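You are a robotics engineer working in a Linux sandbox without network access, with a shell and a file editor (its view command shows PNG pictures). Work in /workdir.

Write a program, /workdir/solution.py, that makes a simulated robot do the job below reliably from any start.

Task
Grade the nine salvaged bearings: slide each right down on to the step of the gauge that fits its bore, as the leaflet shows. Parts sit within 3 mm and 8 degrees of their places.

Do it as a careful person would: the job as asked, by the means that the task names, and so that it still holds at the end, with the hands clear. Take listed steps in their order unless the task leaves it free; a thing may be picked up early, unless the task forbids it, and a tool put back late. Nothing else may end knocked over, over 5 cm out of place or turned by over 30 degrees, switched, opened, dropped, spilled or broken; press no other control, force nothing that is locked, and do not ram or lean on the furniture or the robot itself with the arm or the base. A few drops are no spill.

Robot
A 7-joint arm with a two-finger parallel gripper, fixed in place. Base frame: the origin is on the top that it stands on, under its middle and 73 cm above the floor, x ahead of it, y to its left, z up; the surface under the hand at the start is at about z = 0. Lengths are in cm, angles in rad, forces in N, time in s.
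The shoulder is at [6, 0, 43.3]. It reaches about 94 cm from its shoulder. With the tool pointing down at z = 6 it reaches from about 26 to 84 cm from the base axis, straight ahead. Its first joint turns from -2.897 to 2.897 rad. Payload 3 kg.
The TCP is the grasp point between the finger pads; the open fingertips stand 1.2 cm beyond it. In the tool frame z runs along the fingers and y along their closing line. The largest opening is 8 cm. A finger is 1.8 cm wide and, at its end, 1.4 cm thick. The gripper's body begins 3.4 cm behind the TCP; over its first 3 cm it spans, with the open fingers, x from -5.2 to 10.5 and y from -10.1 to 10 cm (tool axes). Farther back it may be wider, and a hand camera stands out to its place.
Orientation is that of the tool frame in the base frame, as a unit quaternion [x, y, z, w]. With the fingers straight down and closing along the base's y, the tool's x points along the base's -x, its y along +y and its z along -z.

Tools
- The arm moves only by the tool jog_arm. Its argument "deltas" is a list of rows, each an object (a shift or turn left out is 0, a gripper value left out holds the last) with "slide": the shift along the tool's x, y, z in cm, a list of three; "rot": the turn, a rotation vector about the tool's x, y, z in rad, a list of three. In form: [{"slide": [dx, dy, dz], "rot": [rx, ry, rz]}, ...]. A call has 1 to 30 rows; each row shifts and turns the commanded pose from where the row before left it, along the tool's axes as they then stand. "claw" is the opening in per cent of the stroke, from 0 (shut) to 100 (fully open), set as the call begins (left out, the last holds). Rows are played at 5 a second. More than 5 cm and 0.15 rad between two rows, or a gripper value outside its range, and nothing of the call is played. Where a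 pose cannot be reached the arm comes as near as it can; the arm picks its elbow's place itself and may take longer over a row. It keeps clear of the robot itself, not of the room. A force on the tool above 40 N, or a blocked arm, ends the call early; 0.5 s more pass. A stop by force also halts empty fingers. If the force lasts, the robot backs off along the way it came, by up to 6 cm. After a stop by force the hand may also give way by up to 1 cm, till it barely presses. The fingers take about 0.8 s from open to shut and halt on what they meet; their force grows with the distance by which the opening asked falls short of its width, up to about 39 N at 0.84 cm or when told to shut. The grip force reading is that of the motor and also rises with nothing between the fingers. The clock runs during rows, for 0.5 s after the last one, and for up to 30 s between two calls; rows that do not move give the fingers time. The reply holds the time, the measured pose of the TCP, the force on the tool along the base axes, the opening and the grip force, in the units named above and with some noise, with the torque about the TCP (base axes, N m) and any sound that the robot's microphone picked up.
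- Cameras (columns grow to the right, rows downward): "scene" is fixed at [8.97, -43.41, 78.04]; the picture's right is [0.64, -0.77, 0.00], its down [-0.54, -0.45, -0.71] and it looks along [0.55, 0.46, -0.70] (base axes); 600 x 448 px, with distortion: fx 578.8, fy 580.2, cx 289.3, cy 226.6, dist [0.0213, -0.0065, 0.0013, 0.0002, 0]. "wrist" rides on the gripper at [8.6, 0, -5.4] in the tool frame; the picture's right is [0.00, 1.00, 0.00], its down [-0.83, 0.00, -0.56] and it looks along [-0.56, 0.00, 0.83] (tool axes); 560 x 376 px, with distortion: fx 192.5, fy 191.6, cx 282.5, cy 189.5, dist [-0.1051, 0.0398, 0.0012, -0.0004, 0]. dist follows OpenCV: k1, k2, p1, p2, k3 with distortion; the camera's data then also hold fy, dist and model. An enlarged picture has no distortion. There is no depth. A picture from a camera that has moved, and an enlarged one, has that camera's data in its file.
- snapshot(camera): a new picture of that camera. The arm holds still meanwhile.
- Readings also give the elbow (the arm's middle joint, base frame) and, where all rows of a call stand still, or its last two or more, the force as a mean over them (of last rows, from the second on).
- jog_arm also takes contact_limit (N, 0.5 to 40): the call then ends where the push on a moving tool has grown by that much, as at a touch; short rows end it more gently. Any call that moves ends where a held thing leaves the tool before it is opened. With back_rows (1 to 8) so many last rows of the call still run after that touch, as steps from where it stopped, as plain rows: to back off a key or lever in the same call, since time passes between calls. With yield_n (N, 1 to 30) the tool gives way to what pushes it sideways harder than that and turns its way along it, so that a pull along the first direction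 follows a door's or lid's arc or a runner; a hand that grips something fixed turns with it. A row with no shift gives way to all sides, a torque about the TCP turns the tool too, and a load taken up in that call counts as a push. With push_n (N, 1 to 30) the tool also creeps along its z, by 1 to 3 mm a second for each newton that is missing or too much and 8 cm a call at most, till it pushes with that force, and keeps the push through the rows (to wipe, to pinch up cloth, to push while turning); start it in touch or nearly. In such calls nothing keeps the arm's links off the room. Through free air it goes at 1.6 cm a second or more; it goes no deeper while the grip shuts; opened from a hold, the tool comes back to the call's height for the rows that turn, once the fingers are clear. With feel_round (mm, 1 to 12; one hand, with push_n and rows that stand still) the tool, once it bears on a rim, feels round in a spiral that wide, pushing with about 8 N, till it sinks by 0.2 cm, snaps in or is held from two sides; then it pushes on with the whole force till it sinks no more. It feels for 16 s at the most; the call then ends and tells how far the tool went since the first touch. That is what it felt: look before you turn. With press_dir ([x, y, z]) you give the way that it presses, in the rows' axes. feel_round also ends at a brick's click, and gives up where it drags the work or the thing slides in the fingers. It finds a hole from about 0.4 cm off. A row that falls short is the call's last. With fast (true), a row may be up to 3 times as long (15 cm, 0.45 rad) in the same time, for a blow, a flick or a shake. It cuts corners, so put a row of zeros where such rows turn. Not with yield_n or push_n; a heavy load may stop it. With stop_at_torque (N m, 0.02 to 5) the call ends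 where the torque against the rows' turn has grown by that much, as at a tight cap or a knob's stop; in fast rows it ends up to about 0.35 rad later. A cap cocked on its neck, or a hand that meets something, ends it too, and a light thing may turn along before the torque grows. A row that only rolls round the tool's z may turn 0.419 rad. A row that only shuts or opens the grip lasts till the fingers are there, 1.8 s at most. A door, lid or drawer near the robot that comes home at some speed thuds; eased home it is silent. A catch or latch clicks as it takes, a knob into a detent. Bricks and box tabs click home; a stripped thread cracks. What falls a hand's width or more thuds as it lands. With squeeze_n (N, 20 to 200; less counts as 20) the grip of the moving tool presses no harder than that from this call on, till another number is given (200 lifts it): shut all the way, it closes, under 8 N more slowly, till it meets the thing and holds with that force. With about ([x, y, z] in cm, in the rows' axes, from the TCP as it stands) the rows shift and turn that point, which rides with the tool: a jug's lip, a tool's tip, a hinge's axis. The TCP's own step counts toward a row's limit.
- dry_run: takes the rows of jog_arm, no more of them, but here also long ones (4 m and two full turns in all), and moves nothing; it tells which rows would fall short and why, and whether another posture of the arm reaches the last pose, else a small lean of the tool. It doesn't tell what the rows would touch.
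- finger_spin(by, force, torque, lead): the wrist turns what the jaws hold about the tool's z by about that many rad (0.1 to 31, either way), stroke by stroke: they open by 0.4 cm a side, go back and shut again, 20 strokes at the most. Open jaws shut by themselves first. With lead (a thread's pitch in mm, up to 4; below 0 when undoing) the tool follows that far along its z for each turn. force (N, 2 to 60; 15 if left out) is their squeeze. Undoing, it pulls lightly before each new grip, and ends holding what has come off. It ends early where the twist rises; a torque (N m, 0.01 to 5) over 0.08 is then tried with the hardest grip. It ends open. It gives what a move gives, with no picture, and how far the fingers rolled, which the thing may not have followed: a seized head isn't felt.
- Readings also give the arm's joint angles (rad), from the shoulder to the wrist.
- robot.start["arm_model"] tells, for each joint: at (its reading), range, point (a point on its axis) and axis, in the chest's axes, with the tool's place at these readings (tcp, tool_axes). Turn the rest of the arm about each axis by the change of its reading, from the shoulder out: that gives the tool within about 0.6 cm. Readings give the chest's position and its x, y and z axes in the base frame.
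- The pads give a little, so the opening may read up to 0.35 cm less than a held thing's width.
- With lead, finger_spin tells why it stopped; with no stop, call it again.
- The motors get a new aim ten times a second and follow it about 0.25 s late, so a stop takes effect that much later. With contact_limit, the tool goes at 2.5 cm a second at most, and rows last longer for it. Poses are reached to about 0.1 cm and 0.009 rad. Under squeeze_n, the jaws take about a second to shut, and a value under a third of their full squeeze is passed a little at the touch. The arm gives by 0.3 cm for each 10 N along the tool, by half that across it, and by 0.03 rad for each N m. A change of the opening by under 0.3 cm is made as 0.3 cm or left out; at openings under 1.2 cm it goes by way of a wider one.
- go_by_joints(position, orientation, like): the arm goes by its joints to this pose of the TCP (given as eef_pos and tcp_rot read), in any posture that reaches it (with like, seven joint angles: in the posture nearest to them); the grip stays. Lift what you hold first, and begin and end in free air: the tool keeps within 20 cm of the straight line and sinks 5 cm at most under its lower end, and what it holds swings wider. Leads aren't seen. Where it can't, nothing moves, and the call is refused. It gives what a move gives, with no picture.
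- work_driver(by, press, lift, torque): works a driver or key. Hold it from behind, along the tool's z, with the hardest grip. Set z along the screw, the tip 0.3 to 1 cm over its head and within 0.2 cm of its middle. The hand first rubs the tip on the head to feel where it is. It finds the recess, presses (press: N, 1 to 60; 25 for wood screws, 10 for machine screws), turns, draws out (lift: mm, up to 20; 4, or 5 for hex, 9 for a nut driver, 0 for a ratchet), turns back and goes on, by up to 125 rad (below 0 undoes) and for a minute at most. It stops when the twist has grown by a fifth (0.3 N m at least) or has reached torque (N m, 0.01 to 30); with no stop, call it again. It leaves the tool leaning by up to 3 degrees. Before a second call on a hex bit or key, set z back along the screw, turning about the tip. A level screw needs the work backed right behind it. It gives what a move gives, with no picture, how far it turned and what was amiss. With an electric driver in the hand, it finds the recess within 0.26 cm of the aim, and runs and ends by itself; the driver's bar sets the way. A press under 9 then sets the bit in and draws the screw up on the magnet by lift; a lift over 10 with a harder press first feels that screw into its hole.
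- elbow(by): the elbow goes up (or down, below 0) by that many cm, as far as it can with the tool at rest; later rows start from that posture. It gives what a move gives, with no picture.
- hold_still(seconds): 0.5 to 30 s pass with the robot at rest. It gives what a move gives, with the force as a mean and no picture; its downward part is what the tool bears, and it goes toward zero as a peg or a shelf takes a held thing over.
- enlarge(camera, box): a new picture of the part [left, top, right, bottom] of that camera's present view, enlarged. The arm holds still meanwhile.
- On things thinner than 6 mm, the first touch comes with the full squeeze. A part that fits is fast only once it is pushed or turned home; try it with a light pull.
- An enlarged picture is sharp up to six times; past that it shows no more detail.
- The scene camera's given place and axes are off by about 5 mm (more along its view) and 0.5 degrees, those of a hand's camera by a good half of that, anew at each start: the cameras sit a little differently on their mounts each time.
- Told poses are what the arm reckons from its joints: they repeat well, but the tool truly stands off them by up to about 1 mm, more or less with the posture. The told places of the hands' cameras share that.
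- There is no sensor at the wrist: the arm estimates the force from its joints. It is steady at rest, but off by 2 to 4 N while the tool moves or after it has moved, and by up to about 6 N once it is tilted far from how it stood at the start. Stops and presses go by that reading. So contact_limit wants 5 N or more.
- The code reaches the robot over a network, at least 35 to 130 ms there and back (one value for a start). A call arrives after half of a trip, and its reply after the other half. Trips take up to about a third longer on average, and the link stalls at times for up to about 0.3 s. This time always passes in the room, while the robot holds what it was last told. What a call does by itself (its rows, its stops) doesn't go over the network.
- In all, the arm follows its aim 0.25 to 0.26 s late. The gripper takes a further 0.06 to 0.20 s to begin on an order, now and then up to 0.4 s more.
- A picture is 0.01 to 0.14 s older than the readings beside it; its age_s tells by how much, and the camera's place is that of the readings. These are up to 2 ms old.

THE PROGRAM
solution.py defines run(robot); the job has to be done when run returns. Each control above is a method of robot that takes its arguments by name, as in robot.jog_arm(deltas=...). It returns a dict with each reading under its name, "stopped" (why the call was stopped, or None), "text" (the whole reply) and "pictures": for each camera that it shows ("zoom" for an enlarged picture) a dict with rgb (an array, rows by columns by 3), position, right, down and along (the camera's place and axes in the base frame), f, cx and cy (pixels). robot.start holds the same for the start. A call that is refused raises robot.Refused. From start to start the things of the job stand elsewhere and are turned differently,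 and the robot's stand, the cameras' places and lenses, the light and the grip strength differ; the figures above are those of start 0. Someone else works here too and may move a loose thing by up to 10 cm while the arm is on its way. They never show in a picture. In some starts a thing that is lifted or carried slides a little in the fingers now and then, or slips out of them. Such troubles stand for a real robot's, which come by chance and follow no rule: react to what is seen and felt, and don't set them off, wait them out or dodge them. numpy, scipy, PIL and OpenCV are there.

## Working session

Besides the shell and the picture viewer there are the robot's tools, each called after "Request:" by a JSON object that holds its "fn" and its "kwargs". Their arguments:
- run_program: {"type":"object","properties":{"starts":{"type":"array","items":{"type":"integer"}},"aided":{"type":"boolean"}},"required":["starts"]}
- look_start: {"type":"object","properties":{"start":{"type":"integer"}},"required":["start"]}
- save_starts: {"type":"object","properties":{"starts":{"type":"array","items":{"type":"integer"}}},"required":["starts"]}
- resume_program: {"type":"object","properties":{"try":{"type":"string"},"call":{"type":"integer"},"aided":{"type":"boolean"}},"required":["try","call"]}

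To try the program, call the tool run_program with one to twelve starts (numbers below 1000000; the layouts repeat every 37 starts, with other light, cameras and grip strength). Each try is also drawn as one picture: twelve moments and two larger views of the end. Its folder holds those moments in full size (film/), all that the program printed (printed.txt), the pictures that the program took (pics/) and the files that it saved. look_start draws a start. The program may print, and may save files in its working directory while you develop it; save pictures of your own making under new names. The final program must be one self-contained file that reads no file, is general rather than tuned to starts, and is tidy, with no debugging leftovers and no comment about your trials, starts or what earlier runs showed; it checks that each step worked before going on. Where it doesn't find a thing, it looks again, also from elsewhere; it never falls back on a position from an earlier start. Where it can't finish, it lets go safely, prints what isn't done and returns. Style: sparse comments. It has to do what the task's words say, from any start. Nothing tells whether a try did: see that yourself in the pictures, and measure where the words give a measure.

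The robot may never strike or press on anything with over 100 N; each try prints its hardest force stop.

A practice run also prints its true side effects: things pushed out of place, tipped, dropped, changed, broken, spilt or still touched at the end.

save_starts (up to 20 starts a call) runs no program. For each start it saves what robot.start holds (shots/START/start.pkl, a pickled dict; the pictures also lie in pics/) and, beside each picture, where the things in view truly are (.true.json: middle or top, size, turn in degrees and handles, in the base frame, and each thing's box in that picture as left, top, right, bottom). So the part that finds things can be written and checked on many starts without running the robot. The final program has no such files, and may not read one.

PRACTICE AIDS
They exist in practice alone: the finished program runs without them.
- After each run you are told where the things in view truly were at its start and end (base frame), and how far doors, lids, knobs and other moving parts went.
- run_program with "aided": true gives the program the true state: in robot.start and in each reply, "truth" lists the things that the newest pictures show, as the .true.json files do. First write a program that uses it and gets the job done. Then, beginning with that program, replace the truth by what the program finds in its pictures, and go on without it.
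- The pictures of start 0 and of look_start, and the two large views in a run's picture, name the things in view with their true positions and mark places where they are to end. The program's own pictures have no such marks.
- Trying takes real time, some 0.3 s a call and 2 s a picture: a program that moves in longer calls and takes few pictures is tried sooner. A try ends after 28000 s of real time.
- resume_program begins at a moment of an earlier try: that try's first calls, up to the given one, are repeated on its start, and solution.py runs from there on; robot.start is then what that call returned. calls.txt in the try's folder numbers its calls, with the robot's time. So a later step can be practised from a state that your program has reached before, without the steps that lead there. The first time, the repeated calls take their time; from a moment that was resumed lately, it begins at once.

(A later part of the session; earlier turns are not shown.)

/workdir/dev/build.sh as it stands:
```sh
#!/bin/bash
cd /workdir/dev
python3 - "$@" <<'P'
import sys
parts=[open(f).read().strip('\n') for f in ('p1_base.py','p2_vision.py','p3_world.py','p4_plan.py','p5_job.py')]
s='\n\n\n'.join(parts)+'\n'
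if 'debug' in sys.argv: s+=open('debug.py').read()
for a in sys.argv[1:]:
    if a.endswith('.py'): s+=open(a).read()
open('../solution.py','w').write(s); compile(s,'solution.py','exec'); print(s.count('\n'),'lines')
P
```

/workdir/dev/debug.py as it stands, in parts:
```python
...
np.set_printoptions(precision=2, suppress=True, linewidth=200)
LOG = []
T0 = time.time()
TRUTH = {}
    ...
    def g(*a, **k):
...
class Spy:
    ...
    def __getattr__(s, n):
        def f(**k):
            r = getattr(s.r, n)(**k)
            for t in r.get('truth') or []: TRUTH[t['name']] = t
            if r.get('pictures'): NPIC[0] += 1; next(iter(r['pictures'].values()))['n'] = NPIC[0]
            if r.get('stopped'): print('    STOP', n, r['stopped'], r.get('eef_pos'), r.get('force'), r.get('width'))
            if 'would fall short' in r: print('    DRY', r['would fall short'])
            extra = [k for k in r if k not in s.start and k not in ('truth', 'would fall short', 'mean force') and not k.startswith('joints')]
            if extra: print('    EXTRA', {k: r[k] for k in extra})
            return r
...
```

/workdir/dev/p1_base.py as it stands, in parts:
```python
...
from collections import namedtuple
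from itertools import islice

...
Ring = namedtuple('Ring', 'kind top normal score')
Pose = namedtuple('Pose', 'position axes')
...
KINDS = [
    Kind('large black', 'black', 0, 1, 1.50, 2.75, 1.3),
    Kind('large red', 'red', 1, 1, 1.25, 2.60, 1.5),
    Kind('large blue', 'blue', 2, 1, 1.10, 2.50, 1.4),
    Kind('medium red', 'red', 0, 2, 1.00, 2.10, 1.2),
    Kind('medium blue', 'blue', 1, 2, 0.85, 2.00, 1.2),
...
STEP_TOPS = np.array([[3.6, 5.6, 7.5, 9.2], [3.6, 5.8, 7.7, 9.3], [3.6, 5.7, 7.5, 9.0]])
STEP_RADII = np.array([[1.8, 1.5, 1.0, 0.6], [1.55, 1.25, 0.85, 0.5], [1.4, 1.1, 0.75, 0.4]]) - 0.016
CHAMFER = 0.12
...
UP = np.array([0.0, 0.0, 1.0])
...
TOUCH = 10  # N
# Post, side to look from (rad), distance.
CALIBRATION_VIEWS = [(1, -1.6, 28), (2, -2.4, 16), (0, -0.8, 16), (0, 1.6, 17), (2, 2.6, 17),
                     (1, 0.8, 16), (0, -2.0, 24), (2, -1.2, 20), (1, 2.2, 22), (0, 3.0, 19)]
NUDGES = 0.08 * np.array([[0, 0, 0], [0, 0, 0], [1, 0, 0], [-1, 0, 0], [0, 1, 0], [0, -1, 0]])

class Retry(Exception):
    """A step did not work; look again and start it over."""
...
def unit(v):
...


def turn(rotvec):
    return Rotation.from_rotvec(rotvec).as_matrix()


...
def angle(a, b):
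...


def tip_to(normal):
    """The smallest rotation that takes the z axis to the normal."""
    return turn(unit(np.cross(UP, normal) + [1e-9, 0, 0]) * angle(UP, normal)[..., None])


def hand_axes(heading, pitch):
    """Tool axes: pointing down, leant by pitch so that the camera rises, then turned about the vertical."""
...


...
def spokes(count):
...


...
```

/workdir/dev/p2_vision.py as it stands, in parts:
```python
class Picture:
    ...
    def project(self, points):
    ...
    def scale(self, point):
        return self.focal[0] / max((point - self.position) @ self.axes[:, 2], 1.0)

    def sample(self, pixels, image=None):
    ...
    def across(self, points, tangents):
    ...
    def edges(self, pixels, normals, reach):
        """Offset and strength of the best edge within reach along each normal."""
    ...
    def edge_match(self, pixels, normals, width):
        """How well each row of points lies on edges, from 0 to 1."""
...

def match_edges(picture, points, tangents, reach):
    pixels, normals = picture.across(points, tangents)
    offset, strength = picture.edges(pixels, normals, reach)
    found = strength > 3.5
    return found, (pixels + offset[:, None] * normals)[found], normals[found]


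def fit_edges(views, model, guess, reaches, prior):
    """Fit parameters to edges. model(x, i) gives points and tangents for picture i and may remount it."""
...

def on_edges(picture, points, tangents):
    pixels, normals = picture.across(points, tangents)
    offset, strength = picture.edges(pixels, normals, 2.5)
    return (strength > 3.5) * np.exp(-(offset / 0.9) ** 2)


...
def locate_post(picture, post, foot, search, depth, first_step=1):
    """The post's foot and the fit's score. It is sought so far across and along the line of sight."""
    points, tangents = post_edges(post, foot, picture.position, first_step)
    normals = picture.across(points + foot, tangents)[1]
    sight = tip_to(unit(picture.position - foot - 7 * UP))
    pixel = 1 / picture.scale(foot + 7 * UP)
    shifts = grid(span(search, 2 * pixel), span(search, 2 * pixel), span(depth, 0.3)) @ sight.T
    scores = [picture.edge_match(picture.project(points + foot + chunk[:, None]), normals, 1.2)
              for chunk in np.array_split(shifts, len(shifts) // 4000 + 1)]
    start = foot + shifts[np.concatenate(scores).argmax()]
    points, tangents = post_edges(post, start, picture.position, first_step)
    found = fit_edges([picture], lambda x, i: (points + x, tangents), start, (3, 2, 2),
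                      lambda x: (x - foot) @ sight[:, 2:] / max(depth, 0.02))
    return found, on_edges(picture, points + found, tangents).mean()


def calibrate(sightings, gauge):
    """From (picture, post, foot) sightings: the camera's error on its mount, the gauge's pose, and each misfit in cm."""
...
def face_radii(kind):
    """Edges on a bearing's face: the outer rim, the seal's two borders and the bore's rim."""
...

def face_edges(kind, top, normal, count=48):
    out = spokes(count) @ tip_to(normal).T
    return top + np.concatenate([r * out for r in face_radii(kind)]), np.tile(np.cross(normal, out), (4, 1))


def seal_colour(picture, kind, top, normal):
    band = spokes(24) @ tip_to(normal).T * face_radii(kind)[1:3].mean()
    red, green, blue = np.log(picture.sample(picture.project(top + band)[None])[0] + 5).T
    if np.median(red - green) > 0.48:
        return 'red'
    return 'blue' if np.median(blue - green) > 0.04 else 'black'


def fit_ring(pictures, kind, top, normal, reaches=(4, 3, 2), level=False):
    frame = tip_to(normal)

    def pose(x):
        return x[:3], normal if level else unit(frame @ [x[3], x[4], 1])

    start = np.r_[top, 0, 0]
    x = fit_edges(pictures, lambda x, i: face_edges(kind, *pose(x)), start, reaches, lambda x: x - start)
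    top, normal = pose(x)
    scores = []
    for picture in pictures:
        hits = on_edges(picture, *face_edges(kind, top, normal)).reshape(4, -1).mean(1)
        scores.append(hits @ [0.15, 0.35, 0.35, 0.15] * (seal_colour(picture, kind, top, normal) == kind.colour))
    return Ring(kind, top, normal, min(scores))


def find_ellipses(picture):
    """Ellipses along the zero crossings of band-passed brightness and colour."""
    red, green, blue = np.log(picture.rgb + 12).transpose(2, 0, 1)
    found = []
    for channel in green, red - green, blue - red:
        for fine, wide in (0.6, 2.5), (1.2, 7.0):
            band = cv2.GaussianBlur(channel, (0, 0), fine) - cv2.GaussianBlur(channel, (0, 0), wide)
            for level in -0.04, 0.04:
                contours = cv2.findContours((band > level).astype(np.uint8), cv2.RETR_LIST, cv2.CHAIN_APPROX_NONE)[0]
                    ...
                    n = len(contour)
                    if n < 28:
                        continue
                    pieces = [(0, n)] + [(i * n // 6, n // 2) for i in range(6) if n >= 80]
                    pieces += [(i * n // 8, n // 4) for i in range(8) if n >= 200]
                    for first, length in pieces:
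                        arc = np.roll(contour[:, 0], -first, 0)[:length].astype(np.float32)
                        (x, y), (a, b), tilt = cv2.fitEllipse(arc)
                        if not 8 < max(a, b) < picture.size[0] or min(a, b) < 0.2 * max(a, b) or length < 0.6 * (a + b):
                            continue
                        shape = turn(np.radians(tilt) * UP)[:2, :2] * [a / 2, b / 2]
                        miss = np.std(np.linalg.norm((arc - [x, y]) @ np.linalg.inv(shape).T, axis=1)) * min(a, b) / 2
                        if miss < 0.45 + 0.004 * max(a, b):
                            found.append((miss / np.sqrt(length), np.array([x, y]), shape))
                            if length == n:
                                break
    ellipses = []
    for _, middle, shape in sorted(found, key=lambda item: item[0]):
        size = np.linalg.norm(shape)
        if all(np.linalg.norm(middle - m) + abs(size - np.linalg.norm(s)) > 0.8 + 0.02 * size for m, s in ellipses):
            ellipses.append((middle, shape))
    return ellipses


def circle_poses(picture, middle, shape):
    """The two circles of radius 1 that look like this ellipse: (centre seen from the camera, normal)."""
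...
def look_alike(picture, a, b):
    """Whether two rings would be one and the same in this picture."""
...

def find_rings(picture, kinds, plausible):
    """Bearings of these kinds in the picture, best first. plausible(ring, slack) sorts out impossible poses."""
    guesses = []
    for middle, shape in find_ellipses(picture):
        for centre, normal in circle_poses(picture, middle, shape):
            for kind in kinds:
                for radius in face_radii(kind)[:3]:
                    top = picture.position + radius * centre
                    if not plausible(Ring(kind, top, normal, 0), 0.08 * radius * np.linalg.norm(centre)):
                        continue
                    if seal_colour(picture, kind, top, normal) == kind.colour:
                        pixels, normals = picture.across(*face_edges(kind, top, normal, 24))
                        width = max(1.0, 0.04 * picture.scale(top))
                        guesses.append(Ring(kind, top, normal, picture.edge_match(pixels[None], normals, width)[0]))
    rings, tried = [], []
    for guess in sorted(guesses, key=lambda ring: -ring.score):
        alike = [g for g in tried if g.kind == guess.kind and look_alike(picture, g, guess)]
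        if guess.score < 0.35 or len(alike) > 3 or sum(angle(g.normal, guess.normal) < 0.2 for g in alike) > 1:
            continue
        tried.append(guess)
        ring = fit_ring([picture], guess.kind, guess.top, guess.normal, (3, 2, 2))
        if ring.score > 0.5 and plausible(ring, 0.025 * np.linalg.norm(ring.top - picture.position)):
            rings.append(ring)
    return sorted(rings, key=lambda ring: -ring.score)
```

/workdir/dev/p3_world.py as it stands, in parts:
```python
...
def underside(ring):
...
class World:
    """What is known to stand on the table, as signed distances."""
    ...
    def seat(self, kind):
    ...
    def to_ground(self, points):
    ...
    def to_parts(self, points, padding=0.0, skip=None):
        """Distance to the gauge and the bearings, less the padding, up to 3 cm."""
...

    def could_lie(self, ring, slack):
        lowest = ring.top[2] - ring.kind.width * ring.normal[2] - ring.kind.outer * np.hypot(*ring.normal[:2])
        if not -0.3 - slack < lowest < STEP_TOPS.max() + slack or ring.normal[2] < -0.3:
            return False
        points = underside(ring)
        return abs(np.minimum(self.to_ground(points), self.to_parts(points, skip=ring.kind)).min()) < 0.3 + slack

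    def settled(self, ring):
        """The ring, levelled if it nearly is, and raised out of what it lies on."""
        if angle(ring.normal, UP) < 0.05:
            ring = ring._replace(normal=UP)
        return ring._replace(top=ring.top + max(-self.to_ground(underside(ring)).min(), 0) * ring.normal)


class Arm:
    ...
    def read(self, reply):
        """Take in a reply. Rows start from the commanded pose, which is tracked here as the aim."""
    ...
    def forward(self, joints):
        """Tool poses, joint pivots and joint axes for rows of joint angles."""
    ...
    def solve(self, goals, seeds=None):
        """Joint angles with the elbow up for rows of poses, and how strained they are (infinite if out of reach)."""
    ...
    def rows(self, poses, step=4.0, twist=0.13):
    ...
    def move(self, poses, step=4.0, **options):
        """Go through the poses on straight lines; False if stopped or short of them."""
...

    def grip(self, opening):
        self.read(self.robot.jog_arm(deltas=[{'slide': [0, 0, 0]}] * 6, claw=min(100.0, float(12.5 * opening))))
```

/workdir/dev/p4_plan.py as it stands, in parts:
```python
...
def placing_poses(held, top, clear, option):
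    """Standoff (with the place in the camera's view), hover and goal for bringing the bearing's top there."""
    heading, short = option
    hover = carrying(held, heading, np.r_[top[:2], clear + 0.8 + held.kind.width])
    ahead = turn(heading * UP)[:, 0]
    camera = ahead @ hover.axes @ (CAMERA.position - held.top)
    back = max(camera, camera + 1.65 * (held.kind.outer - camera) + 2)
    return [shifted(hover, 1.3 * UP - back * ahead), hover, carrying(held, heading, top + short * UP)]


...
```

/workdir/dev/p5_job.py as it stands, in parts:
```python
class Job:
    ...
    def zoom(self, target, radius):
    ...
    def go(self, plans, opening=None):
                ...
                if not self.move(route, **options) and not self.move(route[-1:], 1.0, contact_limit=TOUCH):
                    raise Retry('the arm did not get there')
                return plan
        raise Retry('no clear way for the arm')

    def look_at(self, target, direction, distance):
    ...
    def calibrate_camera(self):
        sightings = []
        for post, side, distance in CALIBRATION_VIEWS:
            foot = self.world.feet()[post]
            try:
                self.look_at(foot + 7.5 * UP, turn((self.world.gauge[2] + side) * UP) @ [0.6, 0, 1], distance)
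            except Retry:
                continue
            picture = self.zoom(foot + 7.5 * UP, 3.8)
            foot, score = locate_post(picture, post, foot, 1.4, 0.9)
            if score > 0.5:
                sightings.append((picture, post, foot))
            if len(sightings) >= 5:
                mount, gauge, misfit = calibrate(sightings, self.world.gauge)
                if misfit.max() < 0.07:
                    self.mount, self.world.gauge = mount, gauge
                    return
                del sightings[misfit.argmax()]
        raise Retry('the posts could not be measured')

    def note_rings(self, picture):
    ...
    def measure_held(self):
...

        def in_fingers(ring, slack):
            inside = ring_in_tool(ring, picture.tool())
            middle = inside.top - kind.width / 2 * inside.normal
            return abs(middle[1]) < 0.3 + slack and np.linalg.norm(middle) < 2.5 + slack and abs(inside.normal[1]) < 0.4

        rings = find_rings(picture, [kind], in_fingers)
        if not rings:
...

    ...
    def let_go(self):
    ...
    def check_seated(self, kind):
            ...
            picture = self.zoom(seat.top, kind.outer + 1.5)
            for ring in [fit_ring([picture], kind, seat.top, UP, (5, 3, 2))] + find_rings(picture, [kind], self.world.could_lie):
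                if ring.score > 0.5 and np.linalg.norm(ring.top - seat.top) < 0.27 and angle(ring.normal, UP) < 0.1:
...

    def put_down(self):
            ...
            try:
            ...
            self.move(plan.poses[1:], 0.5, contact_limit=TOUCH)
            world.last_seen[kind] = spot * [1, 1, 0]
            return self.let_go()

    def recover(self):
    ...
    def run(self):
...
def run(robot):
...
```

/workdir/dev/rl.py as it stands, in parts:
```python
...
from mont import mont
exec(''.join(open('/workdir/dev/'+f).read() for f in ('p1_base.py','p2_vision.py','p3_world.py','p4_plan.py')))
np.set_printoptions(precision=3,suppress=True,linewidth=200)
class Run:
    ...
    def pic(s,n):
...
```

View /tmp/m.png

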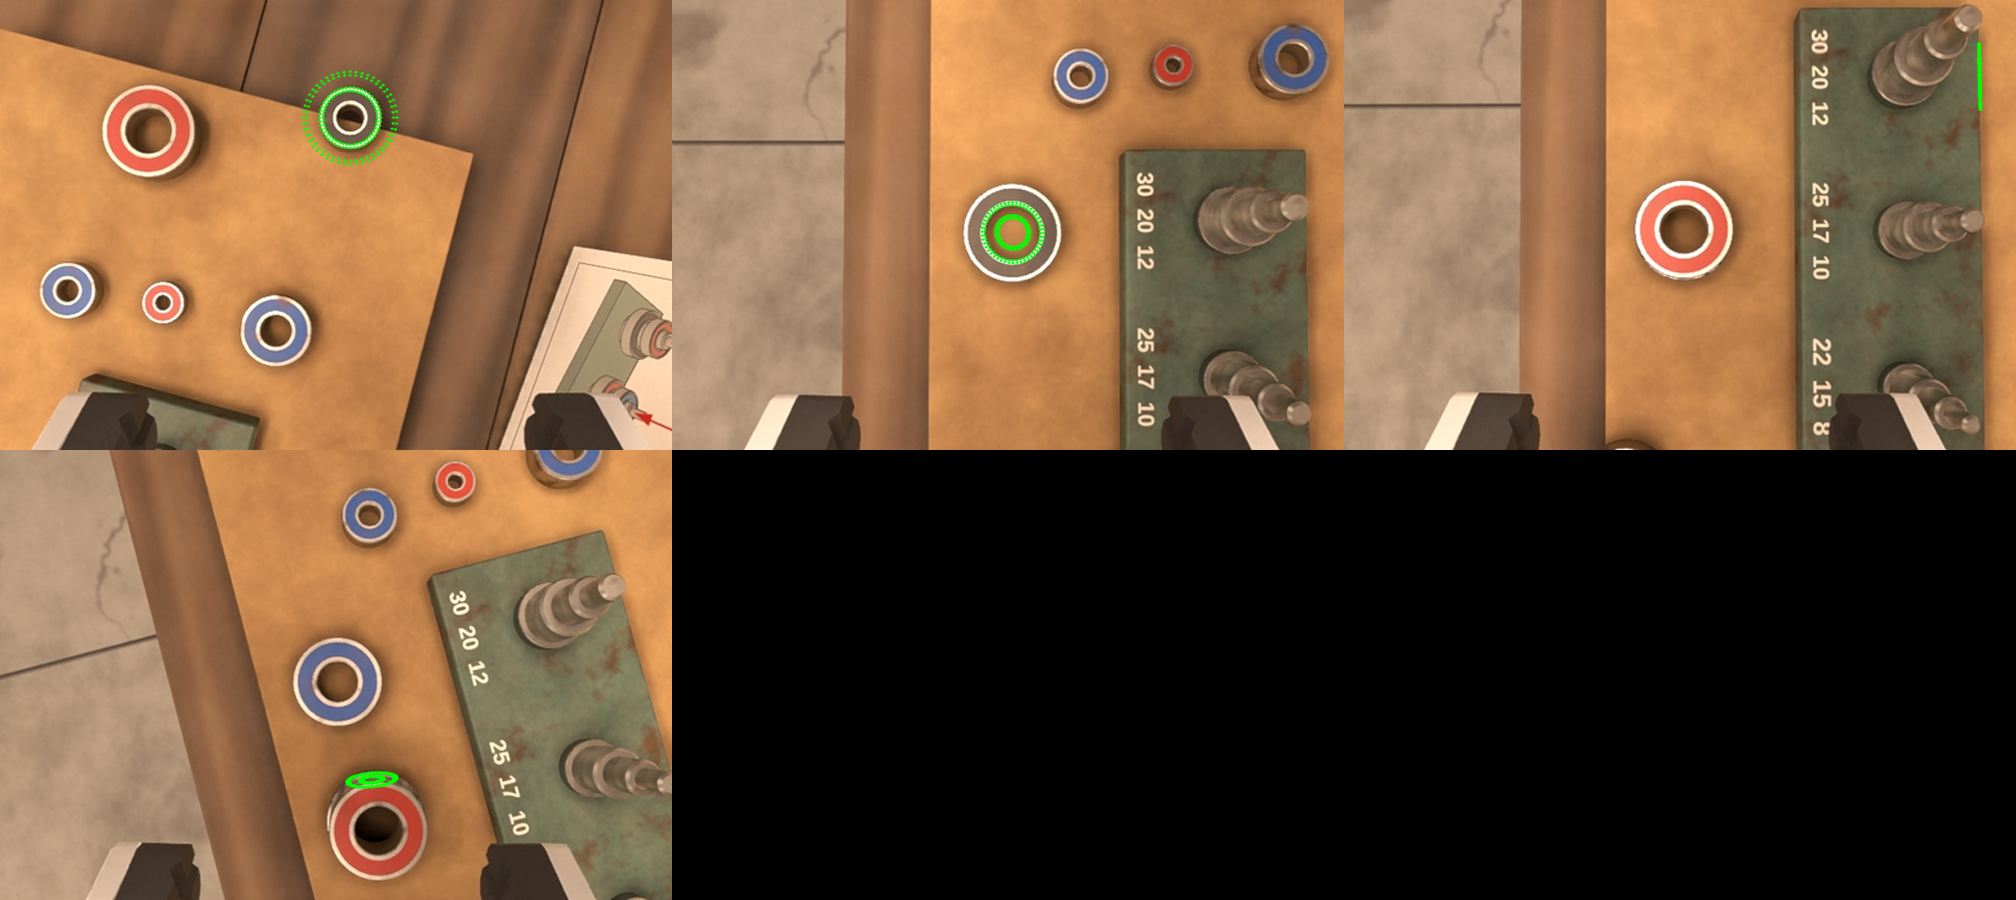

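```bash
cd /workdir/dev; python3 - <<'E'
s=open('p1_base.py').read()
s=s.replace("[1.4, 1.1, 0.75, 0.4]]) - 0.016","[1.4, 1.1, 0.75, 0.4]]) - 0.018")
s=s.replace('''# Post, side to look from (rad), distance.
CALIBRATION_VIEWS = [(1, -1.6, 28), (2, -2.4, 16), (0, -0.8, 16), (0, 1.6, 17), (2, 2.6, 17),
                     (1, 0.8, 16), (0, -2.0, 24), (2, -1.2, 20), (1, 2.2, 22), (0, 3.0, 19)]
''','''# Side to look at the gauge from (rad), and distance.
CALIBRATION_VIEWS = [(-1.57, 30), (-1.57, 16), (1.57, 16), (2.3, 23), (-0.9, 21), (1.0, 26), (-2.3, 19)]
''')
s=s.replace('''def turn(rotvec):
    return Rotation.from_rotvec(rotvec).as_matrix()
''','''def turn(vector):
    return Rotation.from_rotvec(vector).as_matrix()
''')
s=s.replace('''    return turn(unit(np.cross(UP, normal) + [1e-9, 0, 0]) * angle(UP, normal)[..., None])
''','''    half = unit(normal + UP + [1e-7, 0, 0])
    return (2 * half[..., None] * half[..., None, :] - np.eye(3)) * [-1, -1, 1]
''')
open('p1_base.py','w').write(s)

s=open('p2_vision.py').read()
s=s.replace("return self.focal[0] / max((point - self.position) @ self.axes[:, 2], 1.0)","return self.focal[0] / np.maximum((point - self.position) @ self.axes[:, 2], 1.0)")
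a=s.index("def match_edges("); b=s.index("def on_edges(")
s=s[:a]+'''def fit_edges(picture, model, guess, reaches, prior):
    """Fit parameters to the picture's edges; model(x) gives points and their tangents."""
    x = np.array(guess, float)
    for reach in reaches:
        pixels, normals = picture.across(*model(x))
        offset, strength = picture.edges(pixels, normals, reach)
        edge = (pixels * normals).sum(1) + offset

        def misfit(y):
            return np.r_[prior(y), ((picture.project(model(y)[0]) * normals).sum(1) - edge)[strength > 3.5]]

        x = least_squares(misfit, x, loss='soft_l1', f_scale=0.4, x_scale='jac', max_nfev=5).x
    return x


'''+s[b:]
s=s.replace("fit_edges([picture], lambda x, i: (points + x, tangents), start, (3, 2, 2),","fit_edges(picture, lambda x: (points + x, tangents), start, (3, 2, 2),")
a=s.index("def face_edges("); b=s.index("def find_ellipses(")
s=s[:a]+'''def face_edges(kind, top, normal, count=48):
    frame = np.swapaxes(tip_to(normal), -1, -2)
    out = spokes(count)
    points = (face_radii(kind)[:, None, None] * out).reshape(-1, 3)
    return top[..., None, :] + points @ frame, np.tile(out[:, [1, 0, 2]] * [-1, 1, 0], (4, 1)) @ frame


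def has_colour(picture, kind, tops, normals):
    band = face_radii(kind)[1:3].mean() * spokes(24) @ tip_to(normals).transpose(0, 2, 1)
    red, green, blue = np.log(picture.sample(picture.project(tops[:, None] + band)) + 5).transpose(2, 0, 1)
    colours = np.select([np.median(red - green, 1) > 0.48, np.median(blue - green, 1) > 0.04], ['red', 'blue'], 'black')
    return colours == kind.colour


def fit_ring(picture, guess, reaches):
    kind, frame = guess.kind, tip_to(guess.normal)

    def pose(x):
        return x[:3], unit(frame @ [x[3], x[4], 1])

    start = np.r_[guess.top, 0, 0]
    top, normal = pose(fit_edges(picture, lambda x: face_edges(kind, *pose(x)), start, reaches, lambda x: x - start))
    rim, outer, inner, bore = on_edges(picture, *face_edges(kind, top, normal)).reshape(4, -1).mean(1)
    valid = angle(normal, picture.position - top) < 1.2 and has_colour(picture, kind, top[None], normal[None])[0]
    return Ring(kind, top, normal, valid * (0.7 * np.sqrt(outer * inner) + 0.3 * np.sqrt(rim * bore)))


'''+s[b:]
s=s.replace("min(a, b) < 0.2 * max(a, b)","min(a, b) < 0.33 * max(a, b)")
s=s.replace('''                        shape = turn(np.radians(tilt) * UP)[:2, :2] * [a / 2, b / 2]
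                        miss = np.std(np.linalg.norm((arc - [x, y]) @ np.linalg.inv(shape).T, axis=1)) * min(a, b) / 2
                        if miss < 0.45 + 0.004 * max(a, b):
                            found.append((miss / np.sqrt(length), np.array([x, y]), shape))
''','''                        cos, sin = np.cos(np.radians(tilt)), np.sin(np.radians(tilt))
                        axes = np.array([[cos, -sin], [sin, cos]])
                        miss = np.hypot(*((arc - [x, y]) @ axes / [a, b]).T).std() * min(a, b)
                        if miss < 0.45 + 0.004 * max(a, b):
                            found.append((miss / np.sqrt(length), np.array([x, y]), axes * [a / 2, b / 2]))
''')
s=s.replace('''    ellipses = []
    for _, middle, shape in sorted(found, key=lambda item: item[0]):
        size = np.linalg.norm(shape)
        if all(np.linalg.norm(middle - m) + abs(size - np.linalg.norm(s)) > 0.8 + 0.02 * size for m, s in ellipses):
            ellipses.append((middle, shape))
''','''    ellipses, kept = [], np.zeros((0, 3))
    for _, middle, shape in sorted(found, key=lambda item: item[0]):
        key = np.r_[middle, np.linalg.norm(shape)]
        if (np.linalg.norm(kept - key, axis=1) > 0.8 + 0.02 * key[2]).all():
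            ellipses.append((middle, shape))
            kept = np.r_[kept, key[None]]
''')
a=s.index("def find_rings(")
s=s[:a]+'''def find_rings(picture, kinds, plausible):
    """Bearings of these kinds in the picture, best first. plausible(ring, slack) sorts out impossible poses."""
    circles = [pose for ellipse in find_ellipses(picture) for pose in circle_poses(picture, *ellipse)]
    if not circles:
        return []
    centres, normals = map(np.array, zip(*circles))
    guesses = []
    for kind in kinds:
        for radius in face_radii(kind)[:3]:
            tops = picture.position + radius * centres
            widths = np.maximum(1.0, 0.04 * picture.scale(tops))[:, None, None]
            scores = picture.edge_match(*picture.across(*face_edges(kind, tops, normals, 24)), widths)
            likely = (scores > 0.3) & (tops[:, 2] > -2) & has_colour(picture, kind, tops, normals)
            guesses += [Ring(kind, tops[i], normals[i], scores[i]) for i in np.flatnonzero(likely)]
    rings, tried = [], []
    for guess in sorted(guesses, key=lambda ring: -ring.score):
        distance = np.linalg.norm(guess.top - picture.position)
        if any(ring.score > 0.8 and angle(ring.top - picture.position, guess.top - picture.position) * distance
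               < guess.kind.bore and not look_alike(picture, ring, guess) for ring in rings):
            continue
        alike = [g for g in tried if g.kind == guess.kind and look_alike(picture, g, guess)]
        if len(alike) > 3 or sum(angle(g.normal, guess.normal) < 0.2 for g in alike) > 1 or not plausible(guess, 0.08 * distance):
            continue
        tried.append(guess)
        ring = fit_ring(picture, guess, (3, 2, 2))
        if ring.score > 0.5 and plausible(ring, 0.02 * distance):
            rings.append(ring)
    return sorted(rings, key=lambda ring: 0.1 * angle(ring.normal, UP) - ring.score)
'''
open('p2_vision.py','w').write(s)

s=open('p4_plan.py').read()
s=s.replace("ahead = turn(heading * UP)[:, 0]","ahead = -turn(heading * UP)[:, 0]")
open('p4_plan.py','w').write(s)

s=open('p5_job.py').read()
a=s.index("        sightings = []\n"); b=s.index("        raise Retry('the posts could not")
s=s[:a]+'''        sightings = []
        for side, distance in CALIBRATION_VIEWS:
            feet = self.world.feet()
            try:
                self.look_at(feet[1] + 7.5 * UP, turn((self.world.gauge[2] + side) * UP) @ [0.45, 0, 1], distance)
            except Retry:
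                continue
            for post in 0, 2:
                picture = self.zoom(feet[post] + 7.5 * UP, 3.6)
                foot, score = locate_post(picture, post, feet[post], 1.2, 0.6)
                if score > 0.5:
                    sightings.append((picture, post, foot))
            while len(sightings) >= 6:
                mount, gauge, misfit = calibrate(sightings, self.world.gauge)
                if misfit.max() < 0.07:
                    self.mount, self.world.gauge = mount, gauge
                    return
                del sightings[misfit.argmax()]
'''+s[b:]
s=s.replace("[fit_ring([picture], kind, seat.top, UP, (5, 3, 2))]","[fit_ring(picture, seat, (5, 3, 2))]")
open('p5_job.py','w').write(s)

s=open('debug.py').read()
s=s.replace("            r = getattr(s.r, n)(**k)\n","            if time.time() - T0 > LIMIT: raise KeyError('watchdog')\n            r = getattr(s.r, n)(**k)\n")
s=s.replace("LOG = []","LOG = []\nLIMIT = 900")
s=s.replace("and not k.startswith('joints')]","and not k.startswith('joints') and r[k] != '']")
s=s.replace("r['stopped'], r.get","r['stopped'][:90], r.get")
open('debug.py','w').write(s)
E
cat > /tmp/v.py <<'E'
import sys,re,cProfile,pstats; sys.path.insert(0,'/workdir/dev')
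from rl import *
r=Run('010'); w=World(); w.gauge=np.array([58,6.5,0]); w.board=np.array([58,5,0.])
print(tip_to(unit(np.array([.1,.2,1]))), tip_to(UP))
def f():
  for n in (9,10,11,12,13,259,784,785,988):
    t=time.time(); p=r.pic(n); R=find_rings(p,KINDS,w.could_lie); b={}
    for x in R: b.setdefault(x.kind,x)
    print(n,'%.1f'%(time.time()-t),len(R),[(x.kind.name,round(float(x.score),2),round(float(x.top[2]-x.kind.width),2),round(np.degrees(angle(x.normal,UP)))) for x in b.values()])
cProfile.run('f()','/tmp/prof'); pstats.Stats('/tmp/prof').sort_stats('cumtime').print_stats(18)
E
OMP_NUM_THREADS=1 python3 /tmp/v.py | cut -c1-260
```

```text
[[ 0.995 -0.01   0.098]
 [-0.01   0.981  0.195]
 [-0.098 -0.195  0.976]] [[ 1. -0.  0.]
 [-0.  1.  0.]
 [-0. -0.  1.]]
9 5.3 16 [('large red', 0.95, 1.34, 0), ('medium blue', 0.93, 1.5, 1), ('small blue', 0.9, 1.4, 0), ('medium black', 0.87, 1.52, 1), ('small red', 0.7, 1.39, 2)]
10 4.4 16 [('large red', 0.96, 1.44, 1), ('small blue', 0.92, 1.5, 0), ('medium blue', 0.89, 1.41, 1), ('medium black', 0.86, 1.51, 0), ('small red', 0.78, 1.38, 3)]
11 3.0 10 [('medium red', 0.96, 1.43, 0), ('large blue', 0.92, 1.47, 0), ('small black', 0.86, 1.54, 1)]
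12 4.6 10 [('large black', 0.95, 1.43, 1), ('medium red', 0.88, 1.4, 0), ('small black', 0.84, 1.51, 1)]
13 2.3 4 [('large black', 0.94, 1.42, 0)]
259 7.0 15 [('large black', 0.93, 1.43, 1), ('small blue', 0.89, 1.46, 1), ('medium blue', 0.78, 1.55, 1), ('small red', 0.74, 1.09, 2)]
784 2.9 0 []
785 7.3 0 []
988 11.7 14 [('large blue', 0.96, 1.45, 1), ('small blue', 0.89, 1.42, 1), ('large red', 0.82, 2.54, 26), ('small red', 0.73, 1.46, 1)]
Fri Dec 25 11:53:11 2026    /tmp/prof

         11295141 function calls (11287725 primitive calls) in 48.378 seconds

   Ordered by: cumulative time
   List reduced from 349 to 18 due to restriction <18>

   ncalls  tottime  percall  cumtime  percall filename:lineno(function)
        1    0.000    0.000   48.488   48.488 {built-in method builtins.exec}
        1    0.001    0.001   48.488   48.488 <string>:1(<module>)
        1    0.005    0.005   48.487   48.487 /tmp/v.py:5(f)
        9    0.206    0.023   48.312    5.368 <string>:425(find_rings)
      536    0.044    0.000   35.708    0.067 <string>:355(fit_ring)
      536    0.055    0.000   34.472    0.064 <string>:184(fit_edges)
    44549    1.009    0.000   21.041    0.000 <string>:192(misfit)
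```

```bash
cd /workdir/dev; python3 - <<'E'
s=open('p2_vision.py').read()
a=s.index("def fit_edges("); b=s.index("def on_edges(")
s=s[:a]+'''def fit_edges(picture, model, guess, reaches, stiffness):
    """Fit parameters to the picture's edges. model(x) gives points and their tangents; the stiffness pulls x to 0."""
    x = np.array(guess, float)
    for reach in reaches:
        pixels, normals = picture.across(*model(x))
        offset, strength = picture.edges(pixels, normals, reach)
        effect = np.array([((picture.project(model(x + d)[0]) - pixels) * normals).sum(1) for d in 1e-4 * np.eye(len(x))]) / 1e-4
        weight = 1.0 * (strength > 3.5)
        for _ in range(6):
            step = np.linalg.solve(effect * weight @ effect.T + stiffness, effect @ (weight * offset) - stiffness @ x)
            weight = (strength > 3.5) / np.hypot(1, (offset - step @ effect) / 0.4)
        x += step
    return x


'''+s[b:]
s=s.replace('''    found = fit_edges(picture, lambda x: (points + x, tangents), start, (3, 2, 2),
                      lambda x: (x - foot) @ sight[:, 2:] / max(depth, 0.02))
''','''    stiffness = sight * [0.01, 0.01, (0.03 + depth) ** -3] @ sight.T
    found = foot + fit_edges(picture, lambda x: (points + foot + x, tangents), start - foot, (3, 2, 2), stiffness)
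''')
s=s.replace('''        return x[:3], unit(frame @ [x[3], x[4], 1])

    start = np.r_[guess.top, 0, 0]
    top, normal = pose(fit_edges(picture, lambda x: face_edges(kind, *pose(x)), start, reaches, lambda x: x - start))
''','''        return guess.top + x[:3], unit(frame @ [x[3], x[4], 1])

    top, normal = pose(fit_edges(picture, lambda x: face_edges(kind, *pose(x)), np.zeros(5), reaches, np.diag([1, 1, 1, 20, 20])))
''')
s=s.replace("def find_rings(picture, kinds, plausible):","def find_rings(picture, kinds, doubt):")
s=s.replace("plausible(ring, slack) sorts out impossible poses.","doubt(ring) tells how far a pose is from a possible one.")
s=s.replace("or not plausible(guess, 0.08 * distance):","or doubt(guess) > 0.3 + 0.08 * distance:")
s=s.replace("fit_ring(picture, guess, (3, 2, 2))","fit_ring(picture, guess, (3, 3, 2, 2))")
s=s.replace("plausible(ring, 0.02 * distance)","doubt(ring) < 0.3 + 0.02 * distance")
s=s.replace("key=lambda ring: 0.1 * angle(ring.normal, UP) - ring.score","key=lambda ring: 0.1 * (angle(ring.normal, UP) + doubt(ring)) - ring.score")
open('p2_vision.py','w').write(s)
s=open('p3_world.py').read()
a=s.index("    def could_lie("); b=s.index("    def settled(")
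s=s[:a]+'''    def doubt(self, ring):
        """How far the ring is from resting on something, be it another bearing that it hides."""
        points = underside(ring)
        gap = np.minimum(self.to_ground(points), self.to_parts(points, skip=ring.kind)).min()
        return min(abs(gap), abs(gap - 1.2) + 0.2)

'''+s[b:]
open('p3_world.py','w').write(s)
s=open('p5_job.py').read()
s=s.replace("could_lie","doubt")
s=s.replace('''        def in_fingers(ring, slack):
''','''        def doubt(ring):
''').replace('''            return abs(middle[1]) < 0.3 + slack and np.linalg.norm(middle) < 2.5 + slack and abs(inside.normal[1]) < 0.4
''','''            return max(abs(middle[1]), np.linalg.norm(middle) - 2.2, abs(inside.normal[1]))
''').replace("[kind], in_fingers)","[kind], doubt)")
open('p5_job.py','w').write(s)
E
sed -i 's/could_lie/doubt/' /tmp/v.py; OMP_NUM_THREADS=1 python3 /tmp/v.py | cut -c1-200 | head -36
```

```text
[[ 0.995 -0.01   0.098]
 [-0.01   0.981  0.195]
 [-0.098 -0.195  0.976]] [[ 1. -0.  0.]
 [-0.  1.  0.]
 [-0. -0.  1.]]
9 3.1 17 [('large red', 0.95, 1.33, 0), ('medium blue', 0.93, 1.49, 0), ('small blue', 0.89, 1.41, 0), ('medium black', 0.87, 1.47, 0), ('small red', 0.7, 1.36, 2)]
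10 2.9 20 [('large red', 0.95, 1.43, 1), ('small blue', 0.92, 1.49, 0), ('medium blue', 0.89, 1.4, 1), ('medium black', 0.86, 1.47, 0), ('small red', 0.78, 1.26, 4)]
11 1.9 10 [('medium red', 0.95, 1.43, 0), ('large blue', 0.92, 1.46, 0), ('small black', 0.86, 1.54, 1)]
12 2.2 12 [('large black', 0.95, 1.43, 1), ('medium red', 0.88, 1.41, 0), ('small black', 0.84, 1.51, 1)]
13 1.1 4 [('large black', 0.94, 1.41, 0)]
259 3.4 19 [('large black', 0.92, 1.38, 3), ('small blue', 0.89, 1.41, 1), ('medium blue', 0.77, 1.58, 1), ('small red', 0.71, 1.31, 3)]
784 1.0 4 [('large red', 0.94, 2.72, 0)]
785 2.6 4 [('large red', 0.93, 2.7, 5)]
988 6.1 21 [('large blue', 0.96, 1.43, 1), ('large red', 0.94, 2.72, 0), ('small blue', 0.88, 1.43, 1), ('small red', 0.71, 1.54, 3)]
Fri Dec 25 11:54:13 2026    /tmp/prof

         5405443 function calls in 24.321 seconds

   Ordered by: cumulative time
   List reduced from 234 to 18 due to restriction <18>

   ncalls  tottime  percall  cumtime  percall filename:lineno(function)
        1    0.000    0.000   24.326   24.326 {built-in method builtins.exec}
        1    0.001    0.001   24.326   24.326 <string>:1(<module>)
        1    0.007    0.007   24.325   24.325 /tmp/v.py:5(f)
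        9    0.214    0.024   24.146    2.683 <string>:424(find_rings)
      657    0.052    0.000   11.285    0.017 <string>:355(fit_ring)
      657    1.121    0.002    9.837    0.015 <string>:184(fit_edges)
    15768    0.076    0.000    4.708    0.000 <string>:361(<lambda>)
    16668    1.333    0.000    4.452    0.000 <string>:341(face_edges)
        9    0.791    0.088    3.492    0.388 <string>:367(find_ellipses)
    57683    0.440    0.000    3.461    0.000 <string>:68(angle)
   155526    1.069    0.000    3.234    0.000 <string>:56(unit)
     8190    0.037    0.000    3.177    0.000 {built-in method builtins.any}
    58792    0.208    0.000    3.145    0.000 <string>:441(<genexpr>)
```

```bash
cd /workdir/dev; python3 - <<'E'
s=open('p5_job.py').read()
s=s.replace('''                    raise Retry('the arm did not get there')
                return plan
''','''                    raise Retry('the arm did not get there')
                self.arm.raise_elbow(plan.joints)
                return plan
''')
s=s.replace('''            world.last_seen[kind] = spot * [1, 1, 0]
            return self.let_go()
''','''            world.loose[kind] = Ring(kind, spot + kind.width * UP, UP, 1)
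            world.last_seen[kind] = spot * [1, 1, 0]
            return self.let_go()
''')
open('p5_job.py','w').write(s)
s=open('p3_world.py').read()
s=s.replace('''    def grip(self, opening):''','''    def raise_elbow(self, joints):
        """Bring the elbow back up if it has drifted away from where this posture has it."""
        planned, actual = self.forward(np.array([joints, self.joints]))[1][:, 3]
        if np.linalg.norm(planned - actual) > 7 and planned[2] > actual[2] + 0.5:
            with suppress(self.robot.Refused):
                self.read(self.robot.elbow(by=float(planned[2] - actual[2])))

    def grip(self, opening):''')
open('p3_world.py','w').write(s)
s=open('p1_base.py').read()
s=s.replace("from itertools import islice","from contextlib import suppress\nfrom itertools import islice")
open('p1_base.py','w').write(s)
E
cat > probe.py <<'E'
import re
def run(robot):
    job=Job(robot); arm=job.arm
    arm.move([Pose(np.array([45.,0,36]),hand_axes(0.,0.))]); arm.grip(4.6)
    out=[]
    for az,start in ((0,[40,0]),(-25,[38,-12]),(25,[38,22]),(80,[9,46]),(-85,[9,-38])):
        az=np.radians(az); d=np.array([np.cos(az),np.sin(az),0])
        for dh in (0,35,-35,70):
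            for pitch in (25,35,45,55,70):
                R=hand_axes(az+np.radians(dh),np.radians(pitch)); p=np.r_[start,2.0]
                a0=az
                mid=Pose(np.array([45*np.cos(a0/2),45*np.sin(a0/2),34]),hand_axes(a0/2,0.2))
                poses=[mid,Pose(p+25*UP+5*d,R),Pose(p,R)]+[Pose(p-d*k,R) for k in np.arange(6,32)]
                try: r=robot.dry_run(deltas=arm.rows(poses,np.inf,np.inf))
                except robot.Refused as e: print(e); continue
                t=r.get('would fall short','')
                m=re.search(r'\(row (\d+): ([^;]*); short by ([\d.]+) cm and ([\d.]+)',t)
                if m:
                    i=int(m.group(1))-1
                    print(round(np.degrees(az)),dh,pitch,'row',i,poses[i].position[:2],m.group(2)[:60],m.group(3),m.group(4))
                    out.append((az,dh,pitch,poses,i,m.group(2),float(m.group(3))))
                else: print(round(np.degrees(az)),dh,pitch,t[:150])
    pickle.dump([(a,b,c,[tuple(p) for p in P],i,w,s) for a,b,c,P,i,w,s in out],open('probe.pkl','wb'))
E
./build.sh debug probe.py
```

```text
1287 lines
```

Request:
{"fn": "run_program", "kwargs": {"starts": [0], "aided": true}}

```text
start 0: the program ran to its end; ended at 9 s after 102 calls; force stops 0; side effects: none; picture: runs/011_start0/film.png
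truly, at the start (base frame, cm): large black bearing middle [79.2, 17.6, 1.9], turned 161.0 degrees; medium red bearing middle [84.5, 4.5, 1.8], turned 0.0 degrees; small blue bearing middle [41.2, -0.8, 1.7], turned 36.0 degrees; large red bearing middle [31.4, 1.4, 2.0], turned -26.0 degrees; medium blue bearing middle [40.3, 11.1, 1.8], turned 164.0 degrees; small black bearing middle [74.2, 2.1, 1.7], turned 151.0 degrees; large blue bearing middle [72.4, -8.2, 1.9], turned 20.0 degrees; medium black bearing middle [27.7, 12.0, 1.8], turned 75.0 degrees; small red bearing middle [40.5, 4.5, 1.6], turned 0.0 degrees; bearing gauge middle [58.0, 6.5, 5.3], turned 0.0 degrees; leaflet middle [53.0, 34.2, 13.3], turned -6.0 degrees; bearing board middle [58.0, 5.0, 0.6], turned 0.0 degrees
truly, at the end (base frame, cm): large black bearing middle [79.2, 17.6, 1.9], turned 161.0 degrees; medium red bearing middle [84.5, 4.5, 1.8], turned 0.0 degrees; small blue bearing middle [41.2, -0.8, 1.7], turned 36.0 degrees; large red bearing middle [31.4, 1.4, 2.0], turned -26.0 degrees; medium blue bearing middle [40.3, 11.1, 1.8], turned 164.0 degrees; small black bearing middle [74.2, 2.1, 1.7], turned 151.0 degrees; large blue bearing middle [72.4, -8.2, 1.9], turned 20.0 degrees; medium black bearing middle [27.7, 12.0, 1.8], turned 75.0 degrees; small red bearing middle [40.5, 4.5, 1.6], turned 0.0 degrees; bearing gauge middle [58.0, 6.5, 5.3], turned 0.0 degrees; bearing board middle [58.0, 5.0, 0.6], turned 0.0 degrees; leaflet middle [53.0, 34.2, 13.3], turned -6.0 degrees
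5 row 20 [ 5.01 23.35] the arm would meet the robot's body 0.4 0.0
80 35 55 row 22 [ 4.66 21.38] the arm would meet the robot's body 1.0 0.0
80 35 70 row 26 [ 3.96 17.44] the arm would meet the robot's body 0.9 0.0
80 -35 25 row 16 [ 5.7  27.29] the arm would meet the robot's body 1.2 0.0
80 -35 35 row 16 [ 5.7  27.29] the arm would meet the robot's body 0.5 0.0
80 -35 45 row 17 [ 5.53 26.3 ] the arm would meet the robot's body 0.7 0.0
80 -35 55 row 18 [ 5.35 25.32] the arm would meet the robot's body 0.7 0.0
80 -35 70 row 22 [ 4.66 21.38] the arm would meet the robot's body 0.5 0.0
80 70 25 row 14 [ 6.05 29.26] the arm would meet the robot's body 0.9 0.0
80 70 35 row 14 [ 6.05 29.26] the arm would meet the robot's body 0.5 0.0
80 70 45 row 15 [ 5.87 28.27] the arm would meet the robot's body 0.9 0.0
80 70 55 row 16 [ 5.7  27.29] the arm would meet the robot's body 1.0 0.0
80 70 70 row 18 [ 5.35 25.32] the arm would meet the robot's body 0.5 0.0
-85 0 25 row 20 [  7.   -15.09] the arm would meet the robot's body 0.5 0.0
-85 0 35 row 22 [  6.82 -13.1 ] the arm would meet the robot's body 0.7 0.0
-85 0 45 row 24 [  6.65 -11.1 ] the arm would meet the robot's body 0.8 0.0
-85 0 55 row 25 [  6.56 -10.11] the arm would meet the robot's body 1.0 0.0
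-85 0 70 row 24 [  6.65 -11.1 ] the arm would meet the robot's body 0.4 0.0
-85 35 25 row 17 [  7.26 -18.08] the arm would meet the robot's body 0.6 0.0
-85 35 35 row 18 [  7.17 -17.08] the arm would meet the robot's body 0.6 0.0
-85 35 45 row 19 [  7.08 -16.08] the arm would meet the robot's body 0.4 0.0
-85 35 55 row 21 [  6.91 -14.09] the arm would meet the robot's body 0.7 0.0
-85 35 70 row 25 [  6.56 -10.11] the arm would meet the robot's body 0.4 0.0
-85 -35 25 row 18 [  7.17 -17.08] the arm would meet the robot's body 0.6 0.0
-85 -35 35 row 19 [  7.08 -16.08] the arm would meet the robot's body 0.9 0.0
-85 -35 45 row 20 [  7.   -15.09] the arm would meet the robot's body 1.0 0.0
-85 -35 55 row 21 [  6.91 -14.09] the arm would meet the robot's body 0.9 0.0
-85 -35 70 row 23 [  6.73 -12.1 ] the arm would meet the robot's body 1.2 0.0
-85 70 25 row 13 [  7.61 -22.06] the arm would meet the robot's body 0.5 0.0
-85 70 35 row 13 [  7.61 -22.06] the arm would meet the robot's body 0.4 0.0
-85 70 45 row 14 [  7.52 -21.06] the arm would meet the robot's body 1.0 0.0
-85 70 55 row 14 [  7.52 -21.06] the arm would meet the robot's body 0.5 0.0
-85 70 70 row 22 [  6.82 -13.1 ] the arm would meet the robot's body 1.1 0.0
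```

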